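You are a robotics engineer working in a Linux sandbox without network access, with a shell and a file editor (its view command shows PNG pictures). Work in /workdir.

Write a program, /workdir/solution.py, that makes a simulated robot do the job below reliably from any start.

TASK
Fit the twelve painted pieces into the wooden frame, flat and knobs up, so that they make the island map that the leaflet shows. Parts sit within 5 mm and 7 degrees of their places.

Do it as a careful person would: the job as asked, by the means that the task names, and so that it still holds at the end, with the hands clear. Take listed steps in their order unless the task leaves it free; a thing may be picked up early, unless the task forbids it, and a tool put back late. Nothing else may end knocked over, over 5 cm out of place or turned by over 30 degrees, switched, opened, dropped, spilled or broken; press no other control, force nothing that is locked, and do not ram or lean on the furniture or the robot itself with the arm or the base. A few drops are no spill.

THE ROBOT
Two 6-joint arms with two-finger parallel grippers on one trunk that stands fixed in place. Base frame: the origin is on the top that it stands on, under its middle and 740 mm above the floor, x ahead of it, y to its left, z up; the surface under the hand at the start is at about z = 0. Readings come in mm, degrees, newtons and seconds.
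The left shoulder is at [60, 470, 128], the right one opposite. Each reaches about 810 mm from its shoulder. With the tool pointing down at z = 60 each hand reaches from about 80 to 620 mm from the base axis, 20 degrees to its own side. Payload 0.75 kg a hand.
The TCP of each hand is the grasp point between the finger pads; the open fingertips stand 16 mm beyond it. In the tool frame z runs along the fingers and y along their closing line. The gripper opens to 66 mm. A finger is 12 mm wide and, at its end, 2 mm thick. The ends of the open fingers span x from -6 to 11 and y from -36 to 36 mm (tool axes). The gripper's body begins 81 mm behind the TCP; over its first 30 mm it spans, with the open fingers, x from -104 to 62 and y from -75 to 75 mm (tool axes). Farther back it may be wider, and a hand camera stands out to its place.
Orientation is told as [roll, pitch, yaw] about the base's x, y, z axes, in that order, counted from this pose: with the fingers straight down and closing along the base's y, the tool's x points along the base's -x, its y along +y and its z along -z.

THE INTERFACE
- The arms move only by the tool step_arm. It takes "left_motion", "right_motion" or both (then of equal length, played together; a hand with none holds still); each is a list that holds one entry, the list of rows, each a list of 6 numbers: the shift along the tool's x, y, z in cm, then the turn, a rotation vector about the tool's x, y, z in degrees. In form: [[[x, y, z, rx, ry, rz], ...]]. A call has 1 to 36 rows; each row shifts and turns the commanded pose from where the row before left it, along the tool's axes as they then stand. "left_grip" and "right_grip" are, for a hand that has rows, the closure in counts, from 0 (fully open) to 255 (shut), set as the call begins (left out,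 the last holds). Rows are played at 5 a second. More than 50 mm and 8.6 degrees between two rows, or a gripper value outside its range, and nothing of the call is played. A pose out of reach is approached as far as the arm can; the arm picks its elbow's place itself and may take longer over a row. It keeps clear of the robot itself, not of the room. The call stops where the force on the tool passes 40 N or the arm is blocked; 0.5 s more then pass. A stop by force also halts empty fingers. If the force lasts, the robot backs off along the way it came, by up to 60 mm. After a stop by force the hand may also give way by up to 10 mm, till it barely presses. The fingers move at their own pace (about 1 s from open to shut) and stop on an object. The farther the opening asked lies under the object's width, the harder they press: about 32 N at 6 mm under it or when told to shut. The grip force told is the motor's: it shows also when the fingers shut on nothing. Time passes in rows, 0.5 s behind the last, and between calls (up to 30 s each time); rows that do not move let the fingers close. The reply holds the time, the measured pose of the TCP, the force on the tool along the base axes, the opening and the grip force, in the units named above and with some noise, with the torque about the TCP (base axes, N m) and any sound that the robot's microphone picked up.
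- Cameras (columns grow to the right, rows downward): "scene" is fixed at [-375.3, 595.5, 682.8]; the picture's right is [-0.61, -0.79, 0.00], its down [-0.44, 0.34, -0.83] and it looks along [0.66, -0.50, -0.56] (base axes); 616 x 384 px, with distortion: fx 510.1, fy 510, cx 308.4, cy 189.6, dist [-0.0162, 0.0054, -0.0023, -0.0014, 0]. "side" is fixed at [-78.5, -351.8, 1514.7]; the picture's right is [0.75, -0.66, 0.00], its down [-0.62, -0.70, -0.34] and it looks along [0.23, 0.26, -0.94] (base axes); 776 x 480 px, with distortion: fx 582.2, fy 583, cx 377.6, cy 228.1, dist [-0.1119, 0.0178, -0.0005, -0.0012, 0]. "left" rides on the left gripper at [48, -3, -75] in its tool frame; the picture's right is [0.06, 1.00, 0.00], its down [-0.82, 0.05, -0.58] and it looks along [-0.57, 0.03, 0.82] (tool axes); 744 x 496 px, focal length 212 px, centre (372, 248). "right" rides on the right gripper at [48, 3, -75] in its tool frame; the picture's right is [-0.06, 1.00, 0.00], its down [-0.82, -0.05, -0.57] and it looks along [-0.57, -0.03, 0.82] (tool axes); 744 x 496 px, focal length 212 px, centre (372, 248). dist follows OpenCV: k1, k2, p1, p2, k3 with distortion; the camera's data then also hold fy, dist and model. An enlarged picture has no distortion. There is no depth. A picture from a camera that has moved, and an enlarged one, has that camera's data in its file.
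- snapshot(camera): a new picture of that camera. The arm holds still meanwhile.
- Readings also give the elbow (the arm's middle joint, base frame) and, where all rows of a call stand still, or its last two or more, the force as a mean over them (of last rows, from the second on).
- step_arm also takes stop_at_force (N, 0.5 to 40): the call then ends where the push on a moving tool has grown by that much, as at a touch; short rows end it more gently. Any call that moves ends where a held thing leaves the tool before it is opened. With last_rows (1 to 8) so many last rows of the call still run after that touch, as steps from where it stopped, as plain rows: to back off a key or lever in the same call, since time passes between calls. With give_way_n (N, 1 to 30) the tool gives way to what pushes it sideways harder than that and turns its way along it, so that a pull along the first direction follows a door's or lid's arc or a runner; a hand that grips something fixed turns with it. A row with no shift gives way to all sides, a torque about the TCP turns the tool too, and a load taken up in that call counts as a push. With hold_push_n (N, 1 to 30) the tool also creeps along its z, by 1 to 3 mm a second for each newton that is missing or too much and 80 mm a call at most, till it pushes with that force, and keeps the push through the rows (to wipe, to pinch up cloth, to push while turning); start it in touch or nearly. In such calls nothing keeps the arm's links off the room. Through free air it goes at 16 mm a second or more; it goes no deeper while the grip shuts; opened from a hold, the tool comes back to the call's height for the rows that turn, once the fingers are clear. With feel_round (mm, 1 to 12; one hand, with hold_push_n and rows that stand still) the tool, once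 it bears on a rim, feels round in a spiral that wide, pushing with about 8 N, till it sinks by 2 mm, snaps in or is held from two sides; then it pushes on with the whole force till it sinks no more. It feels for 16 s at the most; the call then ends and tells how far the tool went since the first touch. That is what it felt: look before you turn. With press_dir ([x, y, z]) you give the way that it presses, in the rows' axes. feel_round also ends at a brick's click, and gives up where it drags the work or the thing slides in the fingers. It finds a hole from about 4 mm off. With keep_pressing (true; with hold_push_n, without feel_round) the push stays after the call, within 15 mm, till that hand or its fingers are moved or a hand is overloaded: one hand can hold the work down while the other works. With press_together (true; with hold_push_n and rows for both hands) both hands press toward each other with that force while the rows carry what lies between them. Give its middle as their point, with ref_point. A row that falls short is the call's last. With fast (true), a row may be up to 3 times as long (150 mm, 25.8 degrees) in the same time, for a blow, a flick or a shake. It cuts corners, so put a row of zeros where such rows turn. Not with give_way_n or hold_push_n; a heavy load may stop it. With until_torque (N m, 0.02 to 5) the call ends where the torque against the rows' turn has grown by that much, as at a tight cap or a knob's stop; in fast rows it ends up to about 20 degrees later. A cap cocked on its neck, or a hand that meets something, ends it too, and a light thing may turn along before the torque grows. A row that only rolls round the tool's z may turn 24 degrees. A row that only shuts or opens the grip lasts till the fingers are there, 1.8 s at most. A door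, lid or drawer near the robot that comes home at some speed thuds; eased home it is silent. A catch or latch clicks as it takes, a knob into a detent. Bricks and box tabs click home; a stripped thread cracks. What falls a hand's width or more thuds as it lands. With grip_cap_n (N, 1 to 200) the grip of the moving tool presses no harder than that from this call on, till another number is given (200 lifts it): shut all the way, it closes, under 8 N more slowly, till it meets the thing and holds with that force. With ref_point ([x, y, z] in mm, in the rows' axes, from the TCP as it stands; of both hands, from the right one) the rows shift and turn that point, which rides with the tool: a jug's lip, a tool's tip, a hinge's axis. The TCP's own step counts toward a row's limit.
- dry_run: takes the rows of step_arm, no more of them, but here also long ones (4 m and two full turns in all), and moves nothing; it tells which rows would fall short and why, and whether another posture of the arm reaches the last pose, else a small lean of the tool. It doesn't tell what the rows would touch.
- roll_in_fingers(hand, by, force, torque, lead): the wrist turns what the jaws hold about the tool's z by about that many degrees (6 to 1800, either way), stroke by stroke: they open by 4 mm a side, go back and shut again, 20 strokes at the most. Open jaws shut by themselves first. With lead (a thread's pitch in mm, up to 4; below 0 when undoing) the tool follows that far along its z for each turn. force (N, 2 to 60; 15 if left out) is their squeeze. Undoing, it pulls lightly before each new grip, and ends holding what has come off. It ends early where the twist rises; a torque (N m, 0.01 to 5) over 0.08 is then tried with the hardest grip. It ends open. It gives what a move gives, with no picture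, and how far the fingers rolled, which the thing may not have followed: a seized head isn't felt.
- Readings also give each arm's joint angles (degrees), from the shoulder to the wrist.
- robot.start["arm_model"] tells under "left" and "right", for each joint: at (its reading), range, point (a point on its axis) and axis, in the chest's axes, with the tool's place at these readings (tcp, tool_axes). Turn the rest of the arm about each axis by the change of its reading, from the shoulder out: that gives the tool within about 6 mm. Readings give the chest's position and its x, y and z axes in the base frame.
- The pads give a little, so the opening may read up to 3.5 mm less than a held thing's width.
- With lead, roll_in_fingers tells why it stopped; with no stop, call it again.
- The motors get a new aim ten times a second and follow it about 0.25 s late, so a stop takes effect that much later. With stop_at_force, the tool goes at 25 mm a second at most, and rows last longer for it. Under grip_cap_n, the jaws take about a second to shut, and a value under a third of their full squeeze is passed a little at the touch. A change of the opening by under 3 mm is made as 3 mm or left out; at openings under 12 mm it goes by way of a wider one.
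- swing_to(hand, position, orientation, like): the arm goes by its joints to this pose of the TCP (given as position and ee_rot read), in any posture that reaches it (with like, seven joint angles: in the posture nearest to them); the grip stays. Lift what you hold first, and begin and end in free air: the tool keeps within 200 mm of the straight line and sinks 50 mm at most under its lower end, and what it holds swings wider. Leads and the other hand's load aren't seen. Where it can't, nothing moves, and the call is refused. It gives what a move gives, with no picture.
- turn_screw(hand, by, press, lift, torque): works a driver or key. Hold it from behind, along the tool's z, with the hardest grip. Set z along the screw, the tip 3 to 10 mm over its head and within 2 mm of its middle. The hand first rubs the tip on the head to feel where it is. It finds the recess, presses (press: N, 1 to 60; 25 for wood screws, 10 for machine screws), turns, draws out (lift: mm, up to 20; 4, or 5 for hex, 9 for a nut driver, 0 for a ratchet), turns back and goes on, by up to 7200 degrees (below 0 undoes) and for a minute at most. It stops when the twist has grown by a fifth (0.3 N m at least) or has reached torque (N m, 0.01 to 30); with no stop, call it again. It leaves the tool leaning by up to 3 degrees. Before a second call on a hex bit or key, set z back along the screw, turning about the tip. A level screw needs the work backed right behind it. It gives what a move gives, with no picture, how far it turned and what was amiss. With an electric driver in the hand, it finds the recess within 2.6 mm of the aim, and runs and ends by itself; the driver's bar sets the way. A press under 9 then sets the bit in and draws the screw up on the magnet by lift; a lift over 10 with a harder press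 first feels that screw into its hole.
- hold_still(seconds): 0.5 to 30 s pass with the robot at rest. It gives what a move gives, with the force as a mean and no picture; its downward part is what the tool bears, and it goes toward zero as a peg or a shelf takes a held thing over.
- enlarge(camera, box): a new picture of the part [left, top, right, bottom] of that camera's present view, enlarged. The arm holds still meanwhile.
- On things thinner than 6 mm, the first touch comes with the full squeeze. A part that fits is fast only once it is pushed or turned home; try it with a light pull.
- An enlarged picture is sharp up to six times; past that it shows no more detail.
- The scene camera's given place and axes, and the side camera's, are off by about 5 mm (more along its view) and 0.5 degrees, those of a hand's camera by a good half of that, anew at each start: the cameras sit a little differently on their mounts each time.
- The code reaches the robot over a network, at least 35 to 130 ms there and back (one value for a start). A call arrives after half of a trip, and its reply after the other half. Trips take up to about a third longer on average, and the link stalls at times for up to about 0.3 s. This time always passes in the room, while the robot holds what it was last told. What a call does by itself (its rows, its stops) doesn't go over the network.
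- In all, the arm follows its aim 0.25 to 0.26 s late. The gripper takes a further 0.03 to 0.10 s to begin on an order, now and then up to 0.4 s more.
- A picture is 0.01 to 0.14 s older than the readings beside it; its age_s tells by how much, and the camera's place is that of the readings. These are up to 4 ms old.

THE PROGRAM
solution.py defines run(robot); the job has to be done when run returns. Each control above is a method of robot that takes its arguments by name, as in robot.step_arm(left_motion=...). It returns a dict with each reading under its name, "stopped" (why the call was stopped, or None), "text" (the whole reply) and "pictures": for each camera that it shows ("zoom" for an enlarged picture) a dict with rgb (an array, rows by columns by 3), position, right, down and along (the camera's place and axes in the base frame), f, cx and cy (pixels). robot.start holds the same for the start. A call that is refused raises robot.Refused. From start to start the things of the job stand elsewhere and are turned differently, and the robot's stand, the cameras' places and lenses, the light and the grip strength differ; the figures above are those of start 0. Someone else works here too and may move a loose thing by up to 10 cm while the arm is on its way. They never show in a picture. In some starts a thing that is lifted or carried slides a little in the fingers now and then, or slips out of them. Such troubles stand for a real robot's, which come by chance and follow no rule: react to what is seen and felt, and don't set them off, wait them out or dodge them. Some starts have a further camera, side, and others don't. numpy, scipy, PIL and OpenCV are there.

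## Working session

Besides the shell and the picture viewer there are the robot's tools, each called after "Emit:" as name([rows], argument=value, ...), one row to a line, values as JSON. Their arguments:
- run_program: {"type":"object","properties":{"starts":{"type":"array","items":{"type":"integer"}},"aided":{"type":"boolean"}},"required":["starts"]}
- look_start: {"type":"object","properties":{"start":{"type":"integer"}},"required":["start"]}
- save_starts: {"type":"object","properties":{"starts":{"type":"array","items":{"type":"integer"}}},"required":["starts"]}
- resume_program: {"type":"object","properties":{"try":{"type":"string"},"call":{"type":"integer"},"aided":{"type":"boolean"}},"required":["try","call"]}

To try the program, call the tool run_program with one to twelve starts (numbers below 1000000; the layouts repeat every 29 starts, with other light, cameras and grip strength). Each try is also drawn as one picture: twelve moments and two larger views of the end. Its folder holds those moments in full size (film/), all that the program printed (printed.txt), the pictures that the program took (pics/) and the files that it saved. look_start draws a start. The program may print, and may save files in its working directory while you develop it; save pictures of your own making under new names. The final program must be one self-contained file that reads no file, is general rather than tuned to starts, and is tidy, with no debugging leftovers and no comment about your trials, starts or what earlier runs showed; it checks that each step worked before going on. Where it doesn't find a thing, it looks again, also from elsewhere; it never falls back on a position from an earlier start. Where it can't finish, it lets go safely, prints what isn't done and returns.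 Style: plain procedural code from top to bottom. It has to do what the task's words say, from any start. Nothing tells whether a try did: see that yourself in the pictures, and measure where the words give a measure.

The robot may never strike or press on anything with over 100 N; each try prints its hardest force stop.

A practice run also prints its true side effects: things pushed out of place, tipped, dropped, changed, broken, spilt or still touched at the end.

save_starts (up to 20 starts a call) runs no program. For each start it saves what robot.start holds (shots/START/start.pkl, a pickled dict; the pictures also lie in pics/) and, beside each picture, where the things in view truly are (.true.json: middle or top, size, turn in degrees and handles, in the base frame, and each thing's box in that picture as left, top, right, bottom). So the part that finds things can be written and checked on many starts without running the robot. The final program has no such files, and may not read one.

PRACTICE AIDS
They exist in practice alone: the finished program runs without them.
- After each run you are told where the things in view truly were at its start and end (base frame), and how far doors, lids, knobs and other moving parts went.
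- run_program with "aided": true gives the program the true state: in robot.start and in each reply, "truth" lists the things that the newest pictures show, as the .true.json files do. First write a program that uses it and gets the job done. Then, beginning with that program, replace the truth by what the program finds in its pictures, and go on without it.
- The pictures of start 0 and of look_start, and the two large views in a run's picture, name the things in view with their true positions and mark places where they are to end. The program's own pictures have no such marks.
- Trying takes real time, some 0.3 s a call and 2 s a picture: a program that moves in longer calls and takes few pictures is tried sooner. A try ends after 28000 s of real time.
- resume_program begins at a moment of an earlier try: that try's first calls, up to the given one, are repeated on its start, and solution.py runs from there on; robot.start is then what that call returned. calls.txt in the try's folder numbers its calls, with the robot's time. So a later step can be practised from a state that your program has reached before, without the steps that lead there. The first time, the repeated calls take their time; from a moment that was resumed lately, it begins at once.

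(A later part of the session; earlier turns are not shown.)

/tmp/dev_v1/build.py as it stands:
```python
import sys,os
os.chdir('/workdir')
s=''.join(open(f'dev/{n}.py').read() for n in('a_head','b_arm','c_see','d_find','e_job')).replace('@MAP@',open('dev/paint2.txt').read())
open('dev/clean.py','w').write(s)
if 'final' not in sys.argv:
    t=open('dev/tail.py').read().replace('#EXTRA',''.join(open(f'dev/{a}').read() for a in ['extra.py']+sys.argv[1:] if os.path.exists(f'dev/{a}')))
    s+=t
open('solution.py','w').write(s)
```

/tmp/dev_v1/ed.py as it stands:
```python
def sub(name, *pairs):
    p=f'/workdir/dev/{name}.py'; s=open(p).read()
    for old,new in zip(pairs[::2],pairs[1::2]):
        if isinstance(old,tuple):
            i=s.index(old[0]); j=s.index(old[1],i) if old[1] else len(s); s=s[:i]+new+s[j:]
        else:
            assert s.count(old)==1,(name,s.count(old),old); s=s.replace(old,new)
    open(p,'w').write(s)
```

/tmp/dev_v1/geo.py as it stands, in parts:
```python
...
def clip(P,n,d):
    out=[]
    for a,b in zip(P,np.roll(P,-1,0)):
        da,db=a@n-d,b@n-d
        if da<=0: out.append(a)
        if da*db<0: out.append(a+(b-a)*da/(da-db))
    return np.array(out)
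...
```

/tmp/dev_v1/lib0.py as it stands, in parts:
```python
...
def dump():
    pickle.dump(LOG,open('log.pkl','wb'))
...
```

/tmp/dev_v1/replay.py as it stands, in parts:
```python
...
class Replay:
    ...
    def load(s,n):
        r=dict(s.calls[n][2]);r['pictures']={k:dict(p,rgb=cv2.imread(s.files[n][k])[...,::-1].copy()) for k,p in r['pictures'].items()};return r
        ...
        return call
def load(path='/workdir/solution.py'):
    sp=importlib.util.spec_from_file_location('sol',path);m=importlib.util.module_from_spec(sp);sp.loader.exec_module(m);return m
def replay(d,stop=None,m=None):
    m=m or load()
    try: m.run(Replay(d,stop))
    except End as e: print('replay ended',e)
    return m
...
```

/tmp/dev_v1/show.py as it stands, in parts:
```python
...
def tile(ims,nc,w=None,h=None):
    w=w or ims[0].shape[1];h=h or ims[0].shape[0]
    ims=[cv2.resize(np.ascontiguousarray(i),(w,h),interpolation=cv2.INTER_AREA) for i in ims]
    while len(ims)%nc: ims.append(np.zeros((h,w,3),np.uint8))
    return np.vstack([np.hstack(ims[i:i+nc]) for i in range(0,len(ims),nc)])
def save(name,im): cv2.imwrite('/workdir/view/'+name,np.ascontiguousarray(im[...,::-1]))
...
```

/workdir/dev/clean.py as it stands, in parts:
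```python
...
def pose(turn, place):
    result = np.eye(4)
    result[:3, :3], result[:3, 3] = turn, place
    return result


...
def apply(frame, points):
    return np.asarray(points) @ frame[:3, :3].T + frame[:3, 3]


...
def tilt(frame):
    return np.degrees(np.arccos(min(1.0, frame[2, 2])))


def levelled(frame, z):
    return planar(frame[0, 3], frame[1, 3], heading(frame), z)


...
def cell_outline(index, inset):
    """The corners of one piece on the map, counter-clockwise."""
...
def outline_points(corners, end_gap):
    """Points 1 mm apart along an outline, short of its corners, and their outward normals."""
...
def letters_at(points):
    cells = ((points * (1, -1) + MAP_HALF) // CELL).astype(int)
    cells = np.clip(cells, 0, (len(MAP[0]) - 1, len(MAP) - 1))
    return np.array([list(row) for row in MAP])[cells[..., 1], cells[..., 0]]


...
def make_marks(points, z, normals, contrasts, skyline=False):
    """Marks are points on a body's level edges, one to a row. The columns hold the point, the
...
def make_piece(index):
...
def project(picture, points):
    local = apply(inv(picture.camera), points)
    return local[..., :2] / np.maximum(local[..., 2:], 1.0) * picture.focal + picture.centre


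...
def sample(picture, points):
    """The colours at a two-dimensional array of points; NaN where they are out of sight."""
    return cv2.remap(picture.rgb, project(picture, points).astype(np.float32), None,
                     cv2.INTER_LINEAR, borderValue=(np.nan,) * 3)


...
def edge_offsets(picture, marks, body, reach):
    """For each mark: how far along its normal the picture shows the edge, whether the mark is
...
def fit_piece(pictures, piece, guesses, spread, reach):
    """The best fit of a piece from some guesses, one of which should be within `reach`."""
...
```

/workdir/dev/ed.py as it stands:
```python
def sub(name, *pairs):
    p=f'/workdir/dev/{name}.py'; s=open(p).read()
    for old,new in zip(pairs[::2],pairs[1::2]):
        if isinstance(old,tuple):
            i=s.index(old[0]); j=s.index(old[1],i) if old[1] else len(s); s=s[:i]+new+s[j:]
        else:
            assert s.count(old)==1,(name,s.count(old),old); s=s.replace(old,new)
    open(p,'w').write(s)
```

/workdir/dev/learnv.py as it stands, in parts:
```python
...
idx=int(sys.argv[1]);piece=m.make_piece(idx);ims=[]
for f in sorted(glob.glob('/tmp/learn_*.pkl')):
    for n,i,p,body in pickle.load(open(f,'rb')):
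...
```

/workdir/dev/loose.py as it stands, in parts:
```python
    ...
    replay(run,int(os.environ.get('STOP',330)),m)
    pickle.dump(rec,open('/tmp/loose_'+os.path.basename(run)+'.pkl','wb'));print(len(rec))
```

```bash
cd /workdir && python3 - <<'E'
import sys;sys.path.insert(0,'dev')
from ed import sub
sub('a_head',', "Arp": (1, -2, 1)}',', "rp": (1, -2, 1)}')
E
python3 dev/build.py && python3 dev/learnv.py 6 && python3 - <<'E'
import sys;sys.path.insert(0,'/workdir/dev')
from replay import *
m=load('/workdir/dev/clean.py');np.set_printoptions(precision=2,suppress=True,linewidth=200)
for i in range(12):
    p=m.make_piece(i)
    n=p.edge_marks[:,3:5]; u,c=np.unique(n.round(2),axis=0,return_counts=True)
    pts,nn=m.outline_points(m.cell_outline(i,m.PAINT_INSET),2.5); u2,c2=np.unique(nn.round(2),axis=0,return_counts=True)
    d={tuple(a):b for a,b in zip(u,c)}
    print(i,[(tuple(float(v) for v in a),int(d.get(tuple(a),0)),int(b)) for a,b in zip(u2,c2)])
E
```

```text
022_start51 [179.35   6.72   0.48] 77 0.93 [0.24 0.23 0.87 0.5  0.49 0.57] free z 0.39 77
026_start38 [242.98 169.1    0.7 ] 77 0.93 [0.24 0.43 0.91 0.49 0.49 0.65] free z 1.05 77
026_start84 [227.72 240.95   1.08] 77 0.93 [0.54 0.16 0.94 0.49 0.45 0.57] free z 1.37 77
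033_start1000 [197.78 291.57   0.38] 77 0.93 [0.4  0.22 0.87 0.49 0.47 0.56] free z 0.45 77
034_start1012 [227.24 240.87   1.  ] 78 0.94 [0.56 0.16 0.95 0.49 0.45 0.57] free z 1.33 77
034_start1013 [193.18 143.67  -1.53] 77 0.93 [0.42 0.25 0.9  0.5  0.47 0.57] free z -2.6 77
034_start1016 [143.95  28.92   2.03] 78 0.94 [0.24 0.15 0.89 0.5  0.49 0.57] free z 2.4 77
034_start1020 [210.87 249.64   0.85] 77 0.93 [0.42 0.15 0.93 0.49 0.47 0.57] free z 1.16 77
[(0, 154), (1, 125), (2, 116), (3, 148), (4, 166), (5, 158), (6, 83), (7, 131), (8, 175), (9, 164), (10, 169), (11, 153)]
0 [((-1.0, -0.0), 43, 43), ((-0.07, -1.0), 36, 39), ((0.0, 1.0), 49, 49), ((0.98, -0.21), 26, 48)]
1 [((-0.98, 0.21), 21, 48), ((-0.78, -0.63), 2, 7), ((0.0, 1.0), 33, 33), ((0.08, -1.0), 47, 49), ((0.9, -0.44), 0, 3), ((0.96, 0.28), 22, 48)]
2 [((-0.96, -0.28), 21, 47), ((0.0, 1.0), 62, 62), ((0.29, -0.96), 1, 43), ((0.98, -0.18), 32, 32)]
3 [((-0.98, 0.18), 32, 32), ((-0.75, -0.66), 0, 27), ((0.0, 1.0), 47, 47), ((0.13, -0.99), 19, 33), ((1.0, -0.0), 50, 50)]
4 [((-1.0, -0.0), 58, 58), ((0.07, 1.0), 36, 39), ((0.24, -0.97), 34, 42), ((0.78, 0.63), 3, 8), ((0.99, -0.13), 35, 35)]
5 [((-0.99, 0.13), 35, 35), ((-0.68, -0.74), 19, 19), ((-0.08, 1.0), 40, 48), ((0.19, -0.98), 30, 36), ((0.87, -0.5), 17, 17), ((0.96, 0.28), 17, 30)]
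6 [((-0.96, -0.28), 16, 30), ((-0.9, 0.44), 0, 3), ((-0.29, 0.96), 0, 43), ((-0.09, -1.0), 41, 41), ((0.75, 0.66), 2, 27), ((0.92, -0.39), 24, 33)]
7 [((-0.92, 0.39), 21, 33), ((-0.88, -0.48), 13, 15), ((-0.13, 0.99), 19, 33), ((-0.11, -0.99), 21, 38), ((1.0, -0.0), 57, 57)]
8 [((-1.0, -0.0), 42, 42), ((-0.24, 0.97), 34, 43), ((0.0, -1.0), 53, 53), ((0.68, 0.74), 19, 19), ((0.99, -0.12), 27, 38)]
9 [((-0.99, 0.12), 28, 37), ((-0.19, 0.98), 31, 36), ((0.0, -1.0), 62, 62), ((0.91, 0.41), 43, 50)]
10 [((-0.91, -0.41), 43, 51), ((-0.87, 0.5), 16, 16), ((0.0, -1.0), 18, 18), ((0.09, 1.0), 41, 42), ((0.88, 0.48), 15, 15), ((0.91, -0.41), 36, 46)]
11 [((-0.91, 0.41), 36, 46), ((0.0, -1.0), 58, 58), ((0.11, 0.99), 22, 38), ((1.0, -0.0), 37, 37)]
```

View /workdir/view/a.png

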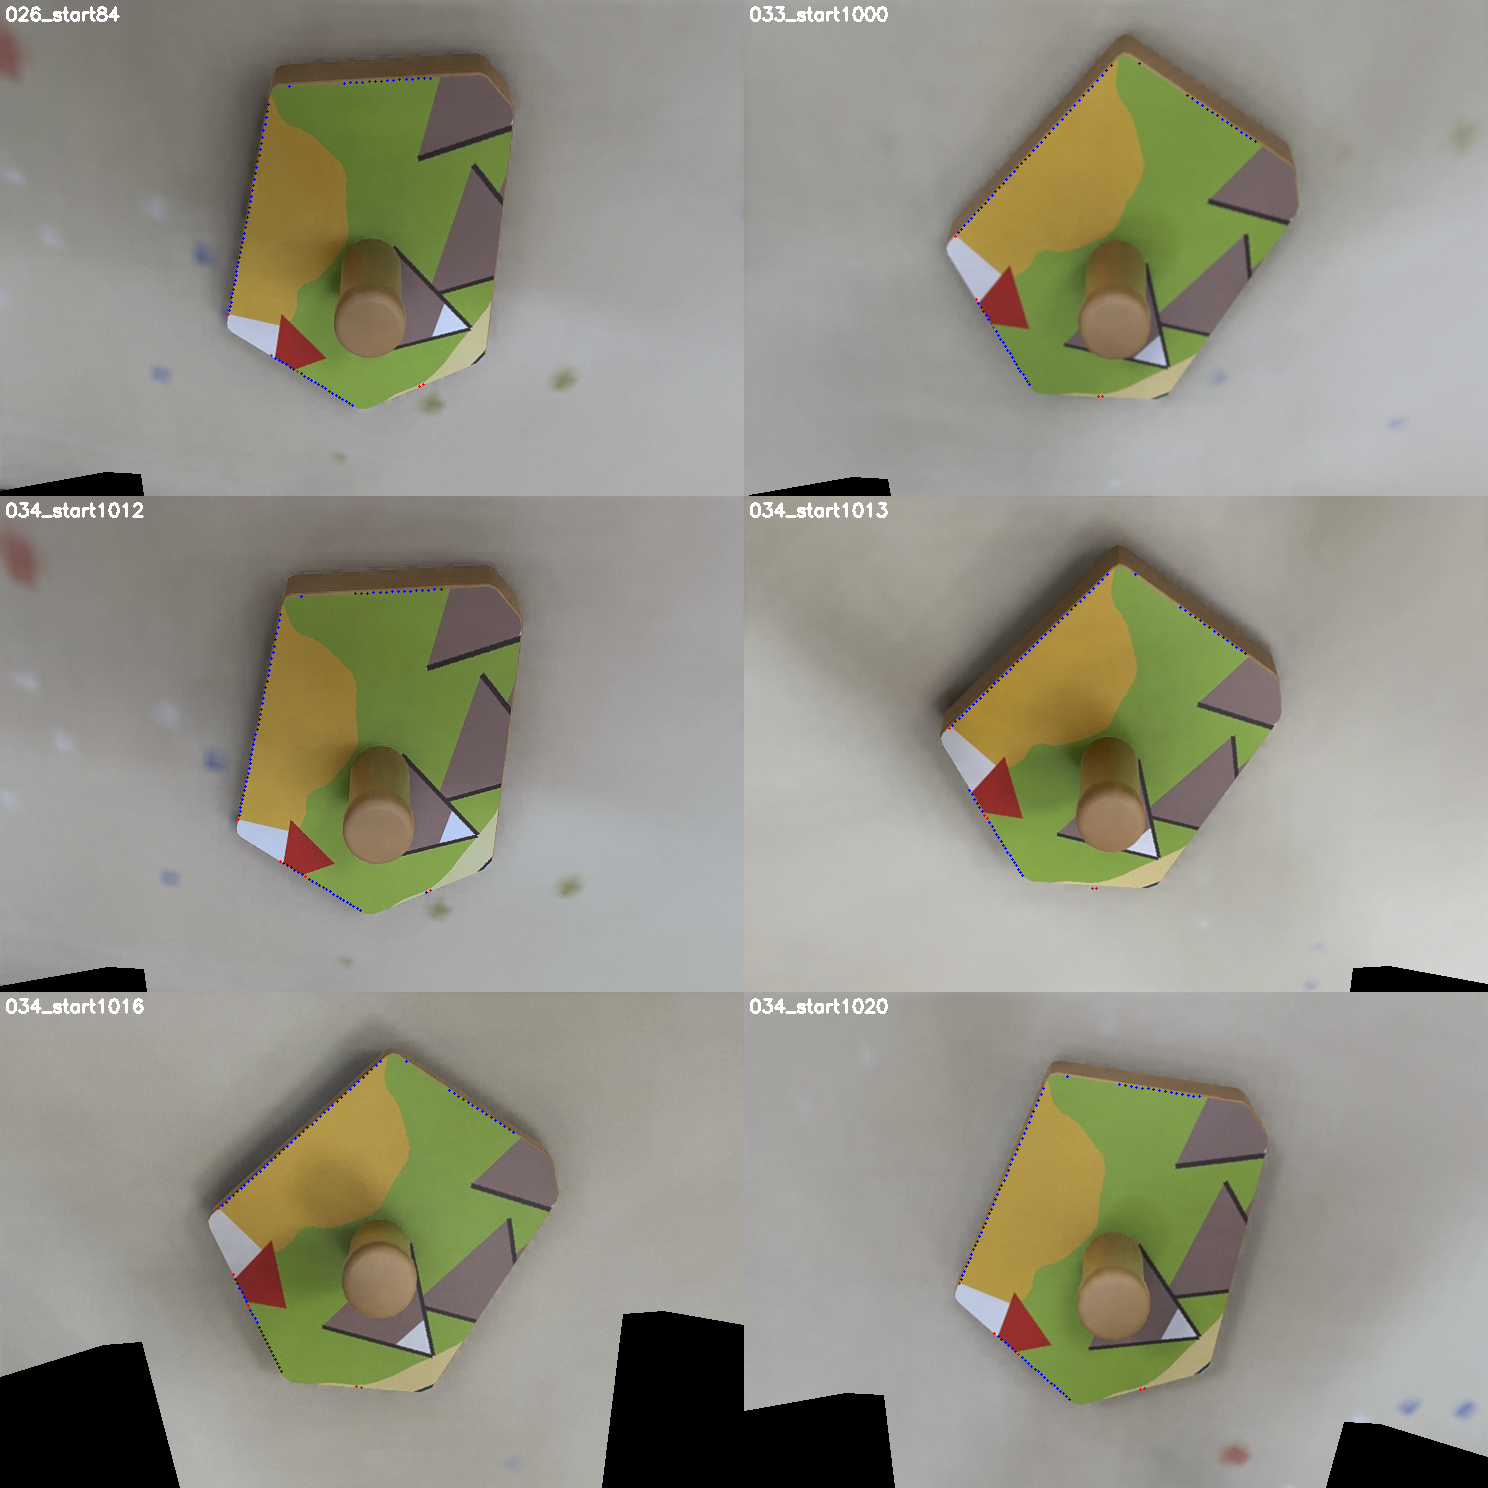

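```bash
cd /workdir && cat > dev/rockt.py <<'E'
import sys;sys.path.insert(0,'/workdir/dev')
from replay import *
from types import SimpleNamespace
m=load('/workdir/dev/clean.py');np.set_printoptions(precision=2,suppress=True,linewidth=220)
data=[(f[11:-4],i,SimpleNamespace(**dict(p,rgb=p['rgb'].astype(np.float32))),body) for f in sorted(glob.glob('/tmp/learn_*.pkl')) for n,i,p,body in pickle.load(open(f,'rb'))]
def marks(index,kinds,con):
    p=m.make_piece(index) if index not in P else P[index];P[index]=p
    pts,nn=m.outline_points(m.cell_outline(index,m.PAINT_INSET),2.5)
    L=m.letters_at(np.array([pts-1.5*nn,pts+1.5*nn]));k=np.isin(L,list(kinds)).all(0)
    return m.make_marks(pts-p.knob,8,nn,con)[k]
P={}
for kinds,cons in (('A',[(-1,0,0),(-1,0,.5),(-1,-.5,1),(-1,0,1),(-1,-1,-1)]),('.',[(-1,2,-1),(-1,1,0),(0,1,-1),(0,1,-.5)]),('r',[(1,-2,1),(1,-1,0),(0,-1,0)])):
  for con in cons:
    print(kinds,con)
    for idx in (1,2,6):
        mk=marks(idx,kinds,con)
        if not len(mk): continue
        row=[]
        for name,i,p,body in data:
            if i!=idx: continue
            off,seen,found,_=m.edge_offsets(p,mk,body,1.6)
            good=found&(np.abs(off-np.median(off[found]))<.3) if found.any() else found
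            row.append(f'{good.sum():3d} {np.median(off[found]) if found.any() else 0:5.2f}')
        print('  ',idx,len(mk),' | '.join(row))
E
python3 dev/rockt.py
```

```text
A (-1, 0, 0)
   1 10   9  0.05 |   9 -0.02 |   5  1.36 |   7  0.01 |   0  0.85 |   7  0.04 |   9 -0.12 |   6  0.06
   2 23   9  0.04 |   2  0.45 |  13 -0.37 |   5  0.03 |  11 -0.35 |  20 -0.06 |  11 -0.36 |  10 -0.24
   6 25  20 -0.29 |  24 -0.15 |  23  0.06 |  24  0.05 |  23  0.03 |  17 -1.15 |  18  0.21 |  21 -0.13
A (-1, 0, 0.5)
   1 10   9 -0.00 |   7 -0.08 |   4 -0.45 |   5 -0.02 |   3 -0.33 |   5 -0.12 |   9 -0.19 |   7 -0.22
   2 23  13 -0.43 |  11 -0.28 |  18 -0.21 |  13 -0.25 |  19 -0.23 |  20 -0.08 |  18 -0.18 |  18 -0.16
   6 25  19 -0.29 |  25 -0.12 |  24 -0.06 |  14 -0.13 |  24 -0.07 |  19 -1.17 |  24  0.06 |  20 -0.24
A (-1, -0.5, 1)
   1 10   9  0.00 |   8 -0.13 |   7 -0.31 |   6 -0.10 |   8 -0.30 |   6 -0.17 |   9 -0.22 |  10 -0.20
   2 23  18 -0.30 |  13 -0.25 |  19 -0.16 |  12 -0.18 |  19 -0.18 |  20 -0.07 |  18 -0.16 |  20 -0.11
   6 25  21 -0.30 |  24 -0.10 |  24 -0.06 |  12 -0.10 |  24 -0.11 |  19 -1.18 |  24  0.02 |  24 -0.27
A (-1, 0, 1)
   1 10   2  0.05 |   2 -0.17 |   9 -0.25 |   2  0.05 |  10 -0.23 |   2 -0.12 |   6 -0.28 |  10 -0.27
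   2 23  14 -0.27 |  13 -0.25 |  13 -0.07 |  12 -0.07 |  14 -0.10 |  21  0.00 |  21 -0.06 |  13 -0.06
   6 25   0  0.00 |  25 -0.07 |  21 -0.27 |   8 -0.07 |  20 -0.27 |   5 -0.19 |  11 -0.14 |  10 -0.18
A (-1, -1, -1)
   1 10   8  0.08 |   9 -0.01 |   2  1.16 |   7  0.03 |   3  0.50 |   6  0.06 |   7  0.01 |   8  0.32
   2 23   8  0.19 |  11  0.50 |   7  0.24 |   2  0.02 |   7  0.17 |   6  0.41 |   5 -0.39 |   7  0.20
   6 25  20 -0.30 |  15  1.24 |  15  0.16 |  20  0.07 |  16  0.13 |  17 -1.15 |  18  0.27 |  16 -0.03
. (-1, 2, -1)
   1 18  16  0.09 |  15  0.16 |  16  0.04 |  13  0.10 |  16 -0.03 |  16  0.06 |  16  0.05 |  16  0.08
   2 11  10  0.07 |   9  0.14 |   8  0.08 |  10  0.10 |  10  0.10 |  10  0.14 |  10  0.06 |   9  0.08
   6 9   7 -0.27 |   7  0.10 |   7  0.15 |   0 -0.70 |   7  0.16 |   0  0.00 |   6  0.14 |   5  0.00
. (-1, 1, 0)
   1 18   2 -0.08 |   4 -0.07 |   0  0.00 |   0  0.00 |   5 -0.01 |   0  0.00 |   0  0.00 |   0  0.00
   2 11   1 -1.16 |   0  0.00 |   5 -0.01 |   1 -1.09 |   1 -1.03 |   5  0.03 |   5 -0.06 |   3 -0.03
   6 9   0  0.00 |   0 -0.80 |   1 -1.49 |   1 -1.57 |   3 -0.12 |   0  0.00 |   1 -1.42 |   1 -1.70
. (0, 1, -1)
   1 18  16  0.39 |  15  0.48 |  16  0.26 |  12  0.49 |  15  0.15 |  17  0.29 |  17  0.29 |  17  0.19
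   2 11  11  0.24 |   8  0.33 |  10  0.35 |  10  0.26 |  10  0.21 |   9  0.57 |  10  0.21 |  10  0.31
   6 9   9 -0.19 |   7  0.23 |   7  0.19 |   8  0.16 |   7  0.21 |   9 -1.07 |   9  0.21 |   8  0.03
. (0, 1, -0.5)
   1 18  18  0.12 |  18  0.08 |  18  0.11 |  18  0.11 |  18  0.06 |  18  0.02 |  18  0.09 |  18  0.05
   2 11  10  0.06 |   8  0.12 |  10  0.14 |  10  0.15 |  10  0.10 |  10  0.16 |  10  0.13 |  10  0.13
   6 9   8 -0.26 |   8  0.07 |   8  0.16 |   8  0.13 |   8  0.14 |   8 -1.10 |   8  0.20 |   8  0.02
r (1, -2, 1)
   6 8   5 -0.06 |   6 -0.02 |   6 -0.04 |   5 -0.05 |   6 -0.07 |   6 -0.31 |   6  0.00 |   5 -0.04
r (1, -1, 0)
   6 8   5 -0.03 |   6  0.00 |   6 -0.01 |   6 -0.03 |   6  0.01 |   5 -0.30 |   6  0.02 |   6  0.00
r (0, -1, 0)
   6 8   6 -0.16 |   6 -0.02 |   6 -0.03 |   6 -0.06 |   6  0.00 |   5 -0.30 |   6  0.05 |   6 -0.01
```

```bash
cd /workdir && cat dev/replay.py; cat > dev/looseset.py <<'E'
import sys;sys.path.insert(0,'/workdir/dev')
from replay import *
m=load(sys.argv[1]+'/solution.py');out=[]
P=lambda p:dict(rgb=p.rgb.astype(np.float16),camera=p.camera,focal=p.focal,centre=p.centre)
f=m.fit_loose
def g(pic,piece,guess):
    r=f(pic,piece,guess)
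    if piece.paint_marks is None: out.append((m._N[0],piece.index,P(pic),guess,r))
    return r
m.fit_loose=g
replay(sys.argv[1],int(sys.argv[2]) if len(sys.argv)>2 else None,m)
pickle.dump(out,open('/tmp/loose_'+os.path.basename(sys.argv[1])+'.pkl','wb'));print(sys.argv[1],len(out))
E
df -h /tmp /workdir | cat; (for s in 1012 1014 1015 1017; do python3 dev/looseset.py runs/034_start$s 130; done > /tmp/l1.txt 2>&1 &) ; for s in 1018 1019 1022; do python3 dev/looseset.py runs/034_start$s 130; done 2>&1 | tail; python3 dev/looseset.py runs/034_start1021 420 | tail -3; cat /tmp/l1.txt
```

```text
import sys,pickle,glob,cv2,numpy as np,importlib.util,os,re
class Refused(Exception): pass
class End(BaseException): pass
class Replay:
    Refused=Refused
    def __init__(s,d,stop=None):
        s.d=d;s.calls=pickle.load(open(d+'/calls.pkl','rb'));s.n=0;s.stop=stop or len(s.calls)-1
        files=sorted(glob.glob(d+'/pics/*.png'),key=lambda f:int(os.path.basename(f).split('_')[0]))
        groups={}
        for f in files: groups.setdefault(int(os.path.basename(f).split('_')[0]),{})[os.path.basename(f)[:-4].split('_',1)[1]]=f
        order=[n for n,c in enumerate(s.calls) if isinstance(c[2],dict) and c[2]['pictures']]
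        s.files=dict(zip(order,[groups[k] for k in sorted(groups)]));s.start=s.load(0)
    def load(s,n):
        r=dict(s.calls[n][2]);r['pictures']={k:dict(p,rgb=cv2.imread(s.files[n][k])[...,::-1].copy()) for k,p in r['pictures'].items()};return r
    def __getattr__(s,name):
        def call(**kw):
            s.n+=1
            if s.n>s.stop or s.calls[s.n][0]!=name: raise End(f'{s.n} {name}')
            if isinstance(s.calls[s.n][2],str): raise Refused(s.calls[s.n][2])
            return s.load(s.n)
        return call
def load(path='/workdir/solution.py'):
    sp=importlib.util.spec_from_file_location('sol',path);m=importlib.util.module_from_spec(sp);sp.loader.exec_module(m);return m
def replay(d,stop=None,m=None):
    m=m or load()
    try: m.run(Replay(d,stop))
    except End as e: print('replay ended',e)
    return m
if __name__=='__main__':
    m=replay(sys.argv[1],int(sys.argv[2]) if len(sys.argv)>2 else None);print('\n'.join(m._VERB))
Filesystem      Size  Used Avail Use% Mounted on
/dev/vda        252G   24G   59G  29% /
/dev/vda        252G   24G   59G  29% /
replay ended 131 enlarge
runs/034_start1018 10
replay ended 131 dry_run
runs/034_start1019 10
replay ended 131 step_arm
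runs/034_start1022 13
replay ended 421 enlarge
runs/034_start1021 41
replay ended 131 snapshot
runs/034_start1012 11
replay ended 131 dry_run
runs/034_start1014 10
replay ended 131 step_arm
runs/034_start1015 12
replay ended 131 enlarge
runs/034_start1017 10
```

```bash
cd /workdir && python3 - <<'E'
import sys;sys.path.insert(0,'dev')
from ed import sub
sub('a_head','EDGE_CONTRASTS = {"~-o": (-1, 1, 0), ",^=": (-1, 2, -1), "rp": (1, -2, 1)}','EDGE_CONTRASTS = {"~-o": (-1, 1, 0), ",^=": (-1, 2, -1), ".": (0, 2, -1), "A": (-2, -1, 2)}')
E
python3 dev/build.py; cat > dev/looset.py <<'E'
import sys;sys.path.insert(0,'/workdir/dev')
from replay import *
from types import SimpleNamespace
from collections import defaultdict
ms=[load('/workdir/dev/final_v1.py'),load('/workdir/dev/clean.py')];np.set_printoptions(precision=2,suppress=True,linewidth=220)
PP=[[m.make_piece(i) for i in range(12)] for m in ms]
R=defaultdict(list)
data=[(f[11:-4],n,i,p,g,r) for f in sorted(glob.glob('/tmp/loose_*.pkl')) for n,i,p,g,r in pickle.load(open(f,'rb'))]
data+=[(f[11:-4],n,i,p,b,b) for f in sorted(glob.glob('/tmp/learn_*.pkl')) for n,i,p,b in pickle.load(open(f,'rb'))]
for name,n,i,p,g,r in data:
    p=SimpleNamespace(**dict(p,rgb=p['rgb'].astype(np.float32)));row=[]
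    for m,P in zip(ms,PP):
        s=m.fit_piece([p],P[i],[g],np.array([8,8,1.5,.5,.5,10]),6);row+=[s.share,s.count,s.pose[2,3]]
    if r is None: print(name,n,i,'none',np.array(row),g[:3,3]);continue
    R[i].append(row+[p.camera[2,3]])
for i in sorted(R):
    a=np.array(R[i]);far=a[:,6]>200
    print(i,len(PP[0][i].edge_marks),len(PP[1][i].edge_marks),'far',np.sort(a[far,0])[:3],np.sort(a[far,3])[:3],'near',np.sort(a[~far,0])[:3],np.sort(a[~far,3])[:3],'dz near',(a[~far,5]-a[~far,2]))
E
python3 dev/looset.py
```

```text
Traceback (most recent call last):
  File "/workdir/dev/looset.py", line 8, in <module>
    data=[(f[11:-4],n,i,p,g,r) for f in sorted(glob.glob('/tmp/loose_*.pkl')) for n,i,p,g,r in pickle.load(open(f,'rb'))]
                                                                                  ^^^^^^^^^
ValueError: too many values to unpack (expected 5)
```

```bash
cd /workdir && ls /tmp/loose_*; sed -i "s#'/tmp/loose_\*.pkl'#'/tmp/loose_034*.pkl'#" dev/looset.py; python3 dev/looset.py
```

```text
/tmp/loose_015_start1.pkl
/tmp/loose_015_start2.pkl
/tmp/loose_015_start3.pkl
/tmp/loose_015_start4.pkl
/tmp/loose_015_start5.pkl
/tmp/loose_015_start6.pkl
/tmp/loose_034_start1012.pkl
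/tmp/loose_034_start1014.pkl
/tmp/loose_034_start1015.pkl
/tmp/loose_034_start1017.pkl
/tmp/loose_034_start1018.pkl
/tmp/loose_034_start1019.pkl
/tmp/loose_034_start1021.pkl
/tmp/loose_034_start1022.pkl
034_start1017 94 6 none [ 0.23  9.   -0.01  0.12  9.   -0.01] [ 241. -279.    0.]
034_start1021 235 1 none [0.   0.   1.85 0.   0.   1.85] [98.12 57.56  1.85]
034_start1021 235 6 none [ 0.04  3.   -0.03  0.08  8.    0.13] [71.12 33.56  0.  ]
034_start1021 241 1 none [  0.66  83.     0.56   0.73 111.     0.69] [ 70. -12.   0.]
034_start1021 249 1 none [  0.67  84.     1.03   0.73 112.     1.24] [ 70. -12.   0.]
034_start1021 257 1 none [  0.67  84.     0.44   0.73 112.     0.58] [ 70. -15.   0.]
034_start1021 265 1 none [  0.67  83.     1.73   0.74 111.     1.44] [ 70. -12.   0.]
034_start1021 273 1 none [ 0.66 60.    0.    0.71 75.    0.02] [ 70. -12.   0.]
034_start1021 281 1 none [  0.67  84.     0.92   0.73 112.     1.06] [ 70. -12.   0.]
034_start1021 295 1 none [  0.68  85.     0.5    0.73 112.     0.49] [ 71.47 -12.67   0.74]
034_start1021 295 1 none [  0.68  85.     0.36   0.73 112.     0.38] [ 71.47 -15.67   0.  ]
034_start1021 314 1 none [  0.67  84.     0.55   0.73 111.     0.68] [ 70. -15.   0.]
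034_start1021 322 1 none [  0.69  86.     1.85   0.75 114.     1.51] [ 70. -12.   0.]
034_start1021 330 1 none [  0.69  86.     0.25   0.71 109.     0.27] [ 70. -12.   0.]
034_start1021 338 1 none [  0.69  86.     0.89   0.74 113.     0.98] [ 70. -12.   0.]
034_start1021 352 1 none [  0.68  85.     0.5    0.74 113.     0.48] [ 71.01 -12.88   0.77]
034_start1021 352 1 none [  0.69  86.     0.34   0.74 113.     0.37] [ 71.01 -12.88   0.  ]
034_start1021 371 1 none [  0.67  84.     0.48   0.72 110.     0.58] [ 70. -15.   0.]
034_start1021 379 1 none [  0.67  84.     1.56   0.73 112.     1.44] [ 70. -12.   0.]
034_start1021 387 1 none [  0.69  86.     0.28   0.72 110.     0.37] [ 70. -12.   0.]
034_start1021 395 1 none [  0.69  86.     0.99   0.74 113.     1.12] [ 70. -12.   0.]
034_start1021 409 1 none [  0.68  85.     0.44   0.73 112.     0.43] [ 71.38 -12.67   0.6 ]
034_start1021 409 1 none [  0.68  85.     0.33   0.73 112.     0.34] [ 71.38 -12.67   0.  ]
0 154 169 far [0.9 0.9 0.9] [0.89 0.91 0.91] near [1. 1. 1.] [0.99 0.99 0.99] dz near [0.13 0.05 0.03 0.04 0.03 0.04 0.02 0.03 0.04]
1 125 153 far [0.87 0.9  0.9 ] [0.89 0.9  0.92] near [0.87 0.87 0.98] [0.88 0.89 0.94] dz near [ 0.05  0.03  0.04  0.05  0.02 -0.    0.01 -0.  ]
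2 116 150 far [0.91 0.94 1.  ] [0.84 0.88 0.9 ] near [0.82 1.   1.  ] [0.77 0.97 0.97] dz near [-0.08 -0.07 -0.04  0.05 -0.03  0.01 -0.06 -0.04]
3 148 171 far [0.86 0.87 0.89] [0.85 0.86 0.88] near [1. 1. 1.] [0.98 0.98 0.98] dz near [0.04 0.02 0.04 0.02 0.03 0.   0.02 0.02]
4 166 178 far [0.85 0.9  0.9 ] [0.84 0.89 0.9 ] near [0.98 0.98 0.98] [0.97 0.97 0.98] dz near [0.01 0.02 0.04 0.03 0.05 0.04 0.01 0.04]
5 158 163 far [0.87 0.87 0.88] [0.86 0.87 0.87] near [0.94 0.94 0.94] [0.93 0.93 0.93] dz near [-0.   -0.   -0.02 -0.01 -0.01 -0.01 -0.   -0.01]
6 75 109 far [0.96 0.96 0.96] [0.9  0.91 0.94] near [0.96 0.96 0.96] [0.84 0.94 0.94] dz near [-0.49 -0.18 -0.14 -0.   -0.19 -1.87  0.05 -0.35]
7 126 142 far [0.88 0.92 0.98] [0.87 0.89 0.92] near [0.99 1.   1.  ] [0.98 0.99 0.99] dz near [0.06 0.07 0.07 0.03 0.07 0.07 0.07 0.04]
8 175 191 far [0.91 0.97 0.98] [0.86 0.96 0.96] near [0.99 0.99 0.99] [0.99 0.99 0.99] dz near [0.02 0.04 0.04 0.02 0.03 0.02 0.01 0.03]
9 164 178 far [0.89 0.99 0.99] [0.89 0.99 0.99] near [0.99 0.99 0.99] [0.99 0.99 0.99] dz near [0.03 0.03 0.01 0.05 0.01 0.03 0.02 0.03]
10 169 180 far [0.9  0.95 0.99] [0.9  0.92 0.99] near [0.99 0.99 0.99] [0.99 0.99 0.99] dz near [0.01 0.02 0.01 0.01 0.03 0.02 0.01 0.01]
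11 153 170 far [0.93 0.97 0.99] [0.93 0.93 0.97] near [1. 1. 1.] [0.99 0.99 1.  ] dz near [ 0.05 -0.01  0.03  0.04  0.04  0.04  0.05  0.04]
```

```bash
cd /workdir && cat > dev/looset2.py <<'E'
import sys;sys.path.insert(0,'/workdir/dev')
from replay import *
from types import SimpleNamespace
from collections import defaultdict
m=load('/workdir/dev/clean.py');np.set_printoptions(precision=1,suppress=True,linewidth=220)
P=[m.make_piece(i) for i in range(12)]
for f in sorted(glob.glob('/tmp/learn_*.pkl')):
    rows=[]
    for n,i,p,b in pickle.load(open(f,'rb')):
        p=SimpleNamespace(**dict(p,rgb=p['rgb'].astype(np.float32)));row=[i]
        for sp in ((8,8,1.5,.5,.5,10),(8,8,4,.5,.5,10),(8,8,4,2,2,10)):
            s=m.fit_piece([p],P[i],[m.levelled(b,0 if b[2,3]<8 else 16)],np.array(sp),6);row+=[100*s.share,s.pose[2,3]]
        rows.append(row+[m.tilt(s.pose)])
    print(f);print(np.array(rows).T)
E
python3 dev/looset2.py
```

```text
/tmp/learn_022_start51.pkl
[[  0.    1.    2.    3.    4.    5.    6.    7.    8.    9.   11.   10. ]
 [ 99.4  96.1  96.7  99.4  97.2  93.3  93.6  98.6  99.   99.4 100.   98.9]
 [  0.5   0.1   0.1  -0.7   0.7   0.6  -0.1   0.9   1.7  -1.3   0.9  -0.9]
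 [ 99.4  96.1  96.7  99.4  97.2  93.3  93.6  98.6  99.   99.4 100.   98.9]
 [  0.5   0.1   0.2  -0.7   0.7   0.6  -0.1   1.    1.8  -1.4   0.9  -1. ]
 [ 99.4  96.1  97.3  99.4  97.2  93.3  93.6  98.6  99.   99.4 100.   98.9]
 [  0.5   0.1  -0.1  -0.7   0.7   0.6   0.    1.    1.7  -1.4   0.9  -1. ]
 [  0.2   0.2   1.1   0.4   0.1   0.1   0.4   0.2   0.4   0.1   0.2   0.2]]
/tmp/learn_026_start38.pkl
[[ 0.   1.   2.   3.   4.   5.   6.   7.   8.   9.  11.  10. ]
 [99.4 95.4 77.3 98.2 98.3 93.9 97.2 97.9 99.5 98.9 99.4 98.9]
 [-0.3  1.4  0.9 -0.5  2.3 -1.1  0.7 -0.   0.2 -1.6  0.7 -0.3]
 [99.4 95.4 78.  98.2 98.3 93.9 97.2 97.9 99.5 98.9 99.4 98.9]
 [-0.3  1.6  1.1 -0.5  2.5 -1.1  0.8 -0.1  0.2 -1.8  0.7 -0.4]
 [99.4 95.4 78.7 98.2 98.9 93.9 97.2 97.9 99.5 98.9 99.4 98.9]
 [-0.3  1.5  1.1 -0.5  2.4 -1.2  0.8  0.   0.2 -1.6  0.7 -0.4]
 [ 0.3  0.3  0.6  0.1  0.4  0.1  0.3  0.2  0.2  0.3  0.3  0.1]]
/tmp/learn_026_start84.pkl
[[  0.    1.    2.    3.    4.    5.    6.    7.    8.    9.   11.   10. ]
 [ 99.4  87.6  97.3 100.   98.3  95.1  96.3  98.6  99.5  98.9 100.   99.4]
 [  2.2   0.7   0.9  -2.1   1.    1.9   1.1   1.7   1.7   2.6   1.    0.4]
 [ 99.4  87.6  97.3 100.   98.3  95.1  96.3  98.6  99.5  98.9 100.   99.4]
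 [  2.4   0.8   1.1  -2.2   1.1   2.1   1.3   1.9   1.8   2.8   1.1   0.4]
 [ 99.4  87.6  97.3 100.   98.3  95.7  96.3  98.6  99.5  98.9 100.   98.9]
 [  2.3   0.8   1.1  -2.2   1.2   1.9   1.    2.    1.9   2.7   1.1   0.5]
 [  0.1   0.    0.4   0.2   0.4   0.9   0.6   0.3   0.4   0.1   0.2   0.3]]
/tmp/learn_033_start1000.pkl
[[  0.    1.    2.    3.    4.    5.    6.    7.    8.    9.   11.   10. ]
 [ 99.4  94.1  97.3  97.7  97.8  96.3  84.4  98.6  99.   98.9 100.   98.9]
 [  0.9  -0.4   1.3   0.9   0.3   1.2   0.4   2.1  -1.    1.7   0.7   0.8]
 [ 99.4  94.1  96.7  97.7  97.8  95.7  84.4  98.6  99.   98.9 100.   98.9]
 [  1.   -0.4   1.5   0.9   0.3   1.3   0.5   2.3  -1.1   1.9   0.7   0.8]
 [ 99.4  94.1  96.7  97.7  97.8  95.1  84.4  98.6  99.   98.9 100.   98.9]
 [  0.9  -0.4   1.6   0.9   0.3   1.3   0.2   2.2  -1.1   1.9   0.8   0.7]
 [  0.4   0.3   0.5   0.1   0.    0.2   0.3   0.5   0.2   0.3   0.2   0.3]]
/tmp/learn_034_start1012.pkl
[[  0.    1.    2.    3.    4.    5.    6.    7.    8.    9.   11.   10. ]
 [ 99.4  88.9  96.7 100.   98.3  95.1  96.3  98.6  99.   98.9 100.  100. ]
 [  1.3   0.5   0.3  -0.8   1.3   1.3   1.    1.7   0.8   2.4   0.9  -0. ]
 [ 99.4  88.9  96.7 100.   98.3  95.1  96.3  98.6  99.   98.9 100.  100. ]
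 [  1.4   0.5   0.3  -0.8   1.4   1.4   1.1   1.8   0.9   2.5   0.9  -0. ]
 [ 99.4  88.9  96.7 100.   98.3  95.1  96.3  98.6  99.   98.9 100.  100. ]
 [  1.3   0.5   0.4  -0.8   1.4   1.3   0.9   1.9   1.    2.5   0.9   0. ]
 [  0.2   0.1   0.3   0.1   0.1   0.4   0.6   0.2   0.3   0.2   0.2   0.3]]
/tmp/learn_034_start1013.pkl
[[  0.    1.    2.    3.    4.    5.    6.    7.    8.    9.   11.   10. ]
 [ 99.4  94.1  97.3  98.2  97.8  93.3  95.4 100.   99.5  98.9  99.4  98.9]
 [  1.8   0.4   2.1   0.1   3.    0.6  -4.    2.8   1.    0.3   1.3   0.1]
 [ 99.4  94.1  96.7  98.2  97.8  93.3  95.4  99.3  99.5  98.9  99.4  98.9]
 [  1.9   0.4   2.4   0.1   3.    0.7  -4.1   3.1   1.    0.3   1.4   0.1]
 [ 99.4  94.1  96.7  98.2  98.3  93.9  96.3  99.3  99.5  98.9 100.   98.9]
 [  1.8   0.4   2.3   0.1   3.1   0.6  -4.    3.1   1.    0.3   1.3   0.1]
 [  0.4   0.1   0.3   0.3   0.5   0.4   1.    0.3   0.1   0.1   0.6   0.1]]
/tmp/learn_034_start1016.pkl
[[  0.    1.    2.    3.    4.    5.    6.    7.    8.    9.   11.   10. ]
 [100.   98.7  96.7  99.4  97.2  93.9  96.3  98.6  99.5  98.9 100.   98.9]
 [ -1.6   1.3   0.9   0.4   0.3   0.6   2.   -1.3  -0.3   1.   -0.9   1.6]
 [100.   98.7  96.7  99.4  97.2  93.9  96.3  98.6  99.5  98.9 100.   98.9]
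 [ -1.7   1.4   1.    0.5   0.3   0.6   2.4  -1.4  -0.3   1.1  -1.    1.7]
 [100.   98.7  96.7  99.4  97.2  93.9  96.3  97.9  99.5  98.9 100.   98.9]
 [ -1.7   1.3   1.    0.4   0.3   0.5   2.2  -1.3  -0.4   1.1  -1.    1.6]
 [  0.6   0.3   0.3   0.4   0.3   0.2   0.4   0.3   0.3   0.2   0.3   0.3]]
/tmp/learn_034_start1020.pkl
[[  0.    1.    2.    3.    4.    5.    6.    7.    8.    9.   11.   10. ]
 [ 99.4  98.7  98.   99.4  98.3  93.3  95.4  99.3  99.5  98.9 100.   98.9]
 [  0.3   0.7   1.    0.2   0.7   0.5   0.5   0.1   0.6  -0.    0.3  -0.4]
 [ 99.4  98.7  98.   99.4  98.3  93.3  95.4  99.3  99.5  98.9 100.   98.9]
 [  0.3   0.7   1.2   0.2   0.8   0.6   0.5   0.2   0.6  -0.    0.4  -0.4]
 [ 99.4  98.7  98.   99.4  98.3  93.3  95.4  99.3  99.5  98.9 100.   98.9]
 [  0.3   0.7   1.2   0.1   0.8   0.6   0.3   0.2   0.7  -0.1   0.3  -0.4]
 [  0.2   0.1   0.2   0.4   0.2   0.3   0.6   0.1   0.3   0.2   0.2   0.2]]
```

```bash
cd /workdir && cat > dev/learnv2.py <<'E'
import sys;sys.path.insert(0,'/workdir/dev')
from replay import *
from show import *
from types import SimpleNamespace
m=load('/workdir/dev/clean.py');ims=[]
for a in sys.argv[1:]:
    run,idx=a.split(':');idx=int(idx);piece=m.make_piece(idx)
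    for n,i,p,body in pickle.load(open(f'/tmp/learn_{run}.pkl','rb')):
        if i!=idx: continue
        p=SimpleNamespace(**dict(p,rgb=p['rgb'].astype(np.float32)))
        body=m.fit_piece([p],piece,[body],np.array([8,8,1.5,.5,.5,10]),6).pose
        im=(np.nan_to_num(p.rgb)*170).clip(0,255).astype(np.uint8).copy()
        off,seen,found,_=m.edge_offsets(p,piece.edge_marks,body,.7)
        for q,s,fo,o in zip(m.project(p,m.apply(body,piece.edge_marks[:,:3])),seen,found,off):
            if s: cv2.circle(im,tuple(int(v) for v in q.round()),1,(0,0,255) if fo and abs(o)<.4 else (255,0,0),-1)
        cv2.putText(im,a,(5,20),0,.6,(255,255,255),2);ims.append(im)
save('a.png',tile(ims,2))
E
python3 dev/learnv2.py 026_start38:2 033_start1000:6 026_start84:1 034_start1013:6
```

```text
(no output)
```

View /workdir/view/a.png

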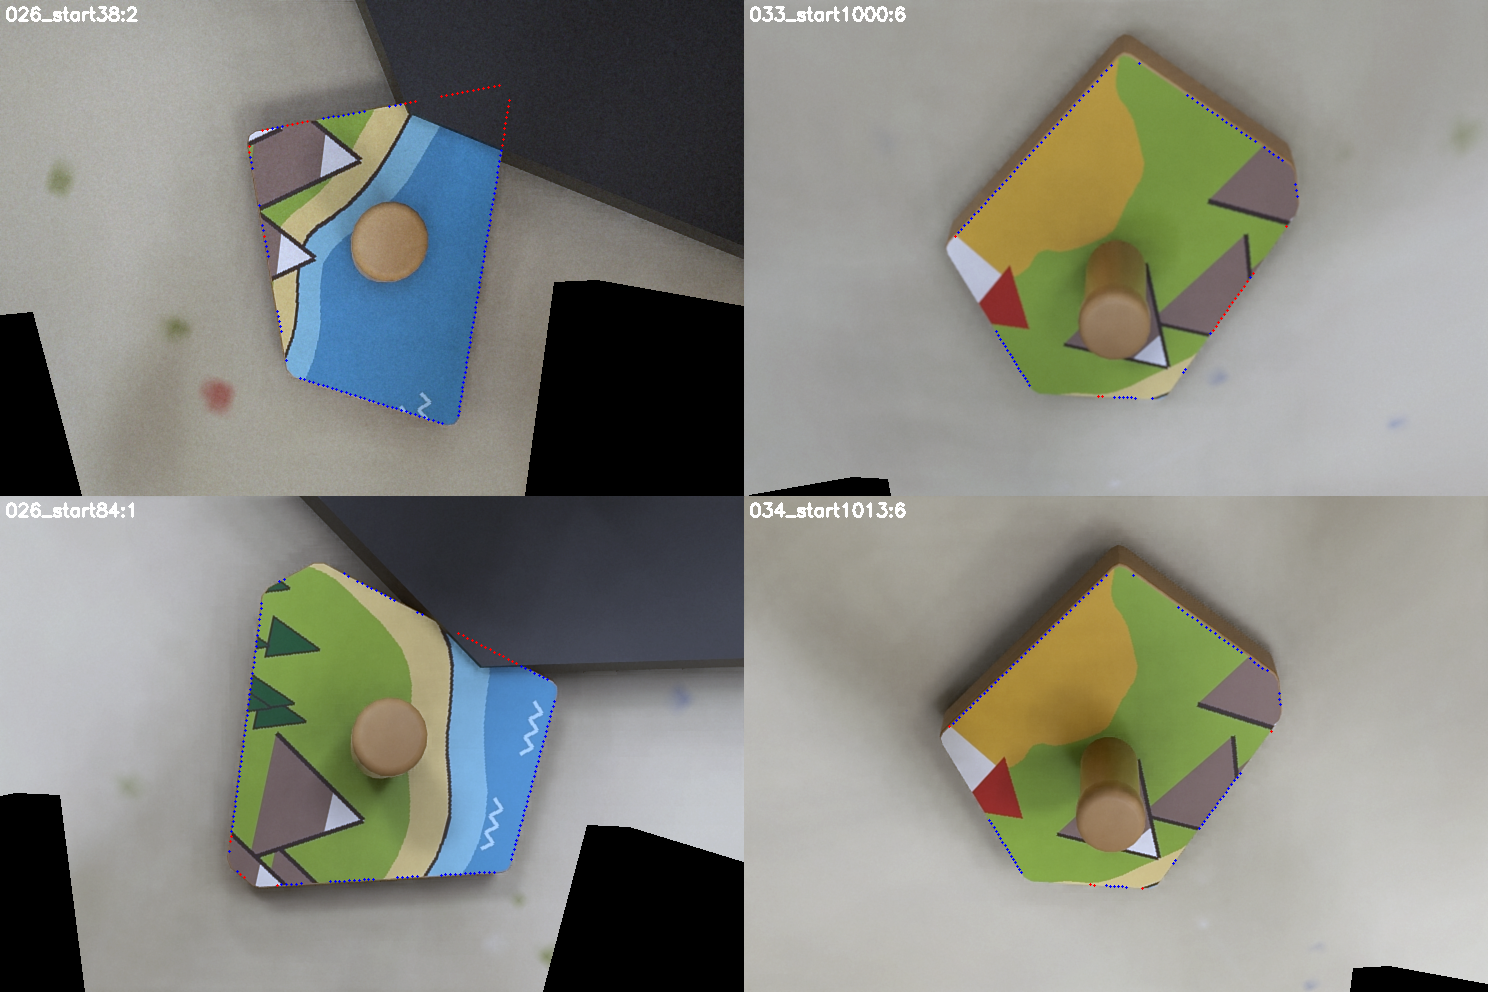

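```bash
cd /workdir && cat > dev/loosev.py <<'E'
import sys;sys.path.insert(0,'/workdir/dev')
from replay import *
from show import *
from types import SimpleNamespace
m=load('/workdir/dev/clean.py');ims=[];np.set_printoptions(precision=2,suppress=True,linewidth=220)
for n,i,p,body,r in pickle.load(open(f'/tmp/loose_{sys.argv[1]}.pkl','rb')):
        if str(n) not in sys.argv[2:] or i!=1: continue
        piece=m.make_piece(i)
        p=SimpleNamespace(**dict(p,rgb=p['rgb'].astype(np.float32)))
        s=m.fit_piece([p],piece,[body],np.array([8,8,1.5,.5,.5,10]),6);body=s.pose
        im=(np.nan_to_num(p.rgb)*170).clip(0,255).astype(np.uint8).copy()
        off,seen,found,_=m.edge_offsets(p,piece.edge_marks,body,.7)
        c=m.sample(p,m.apply(body,piece.edge_marks[None,:,:3]))[0]
        print(n,s.share,s.count,body[:3,3],np.percentile(c[seen&~found].max(-1),(0,25,50,75,100)) if (seen&~found).any() else '')
        for q,s,fo,o in zip(m.project(p,m.apply(body,piece.edge_marks[:,:3])),seen,found,off):
            if s: cv2.circle(im,tuple(int(v) for v in q.round()),1,(0,0,255) if fo and abs(o)<.4 else (255,0,0),-1)
        cv2.putText(im,str(n),(5,20),0,.6,(255,255,255),2);ims.append(im)
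save('a.png',tile(ims[:4],2))
E
python3 dev/loosev.py 034_start1021 241 265 273 295
```

```text
241 0.7254901960784313 111 [ 70.89 -13.56   0.69] [0.42 0.58 0.6  0.61 0.65]
265 0.7350993377483444 111 [ 71.06 -13.66   1.44] [0.3  0.34 0.37 0.42 1.29]
273 0.7075471698113207 75 [ 71.15 -13.53   0.02] [0.39 0.53 0.56 0.57 0.61]
295 0.7320261437908496 112 [ 70.69 -13.36   0.49] [0.38 0.39 0.4  0.42 1.11]
295 0.7320261437908496 112 [ 70.69 -13.36   0.38] [0.38 0.39 0.4  0.43 1.13]
```

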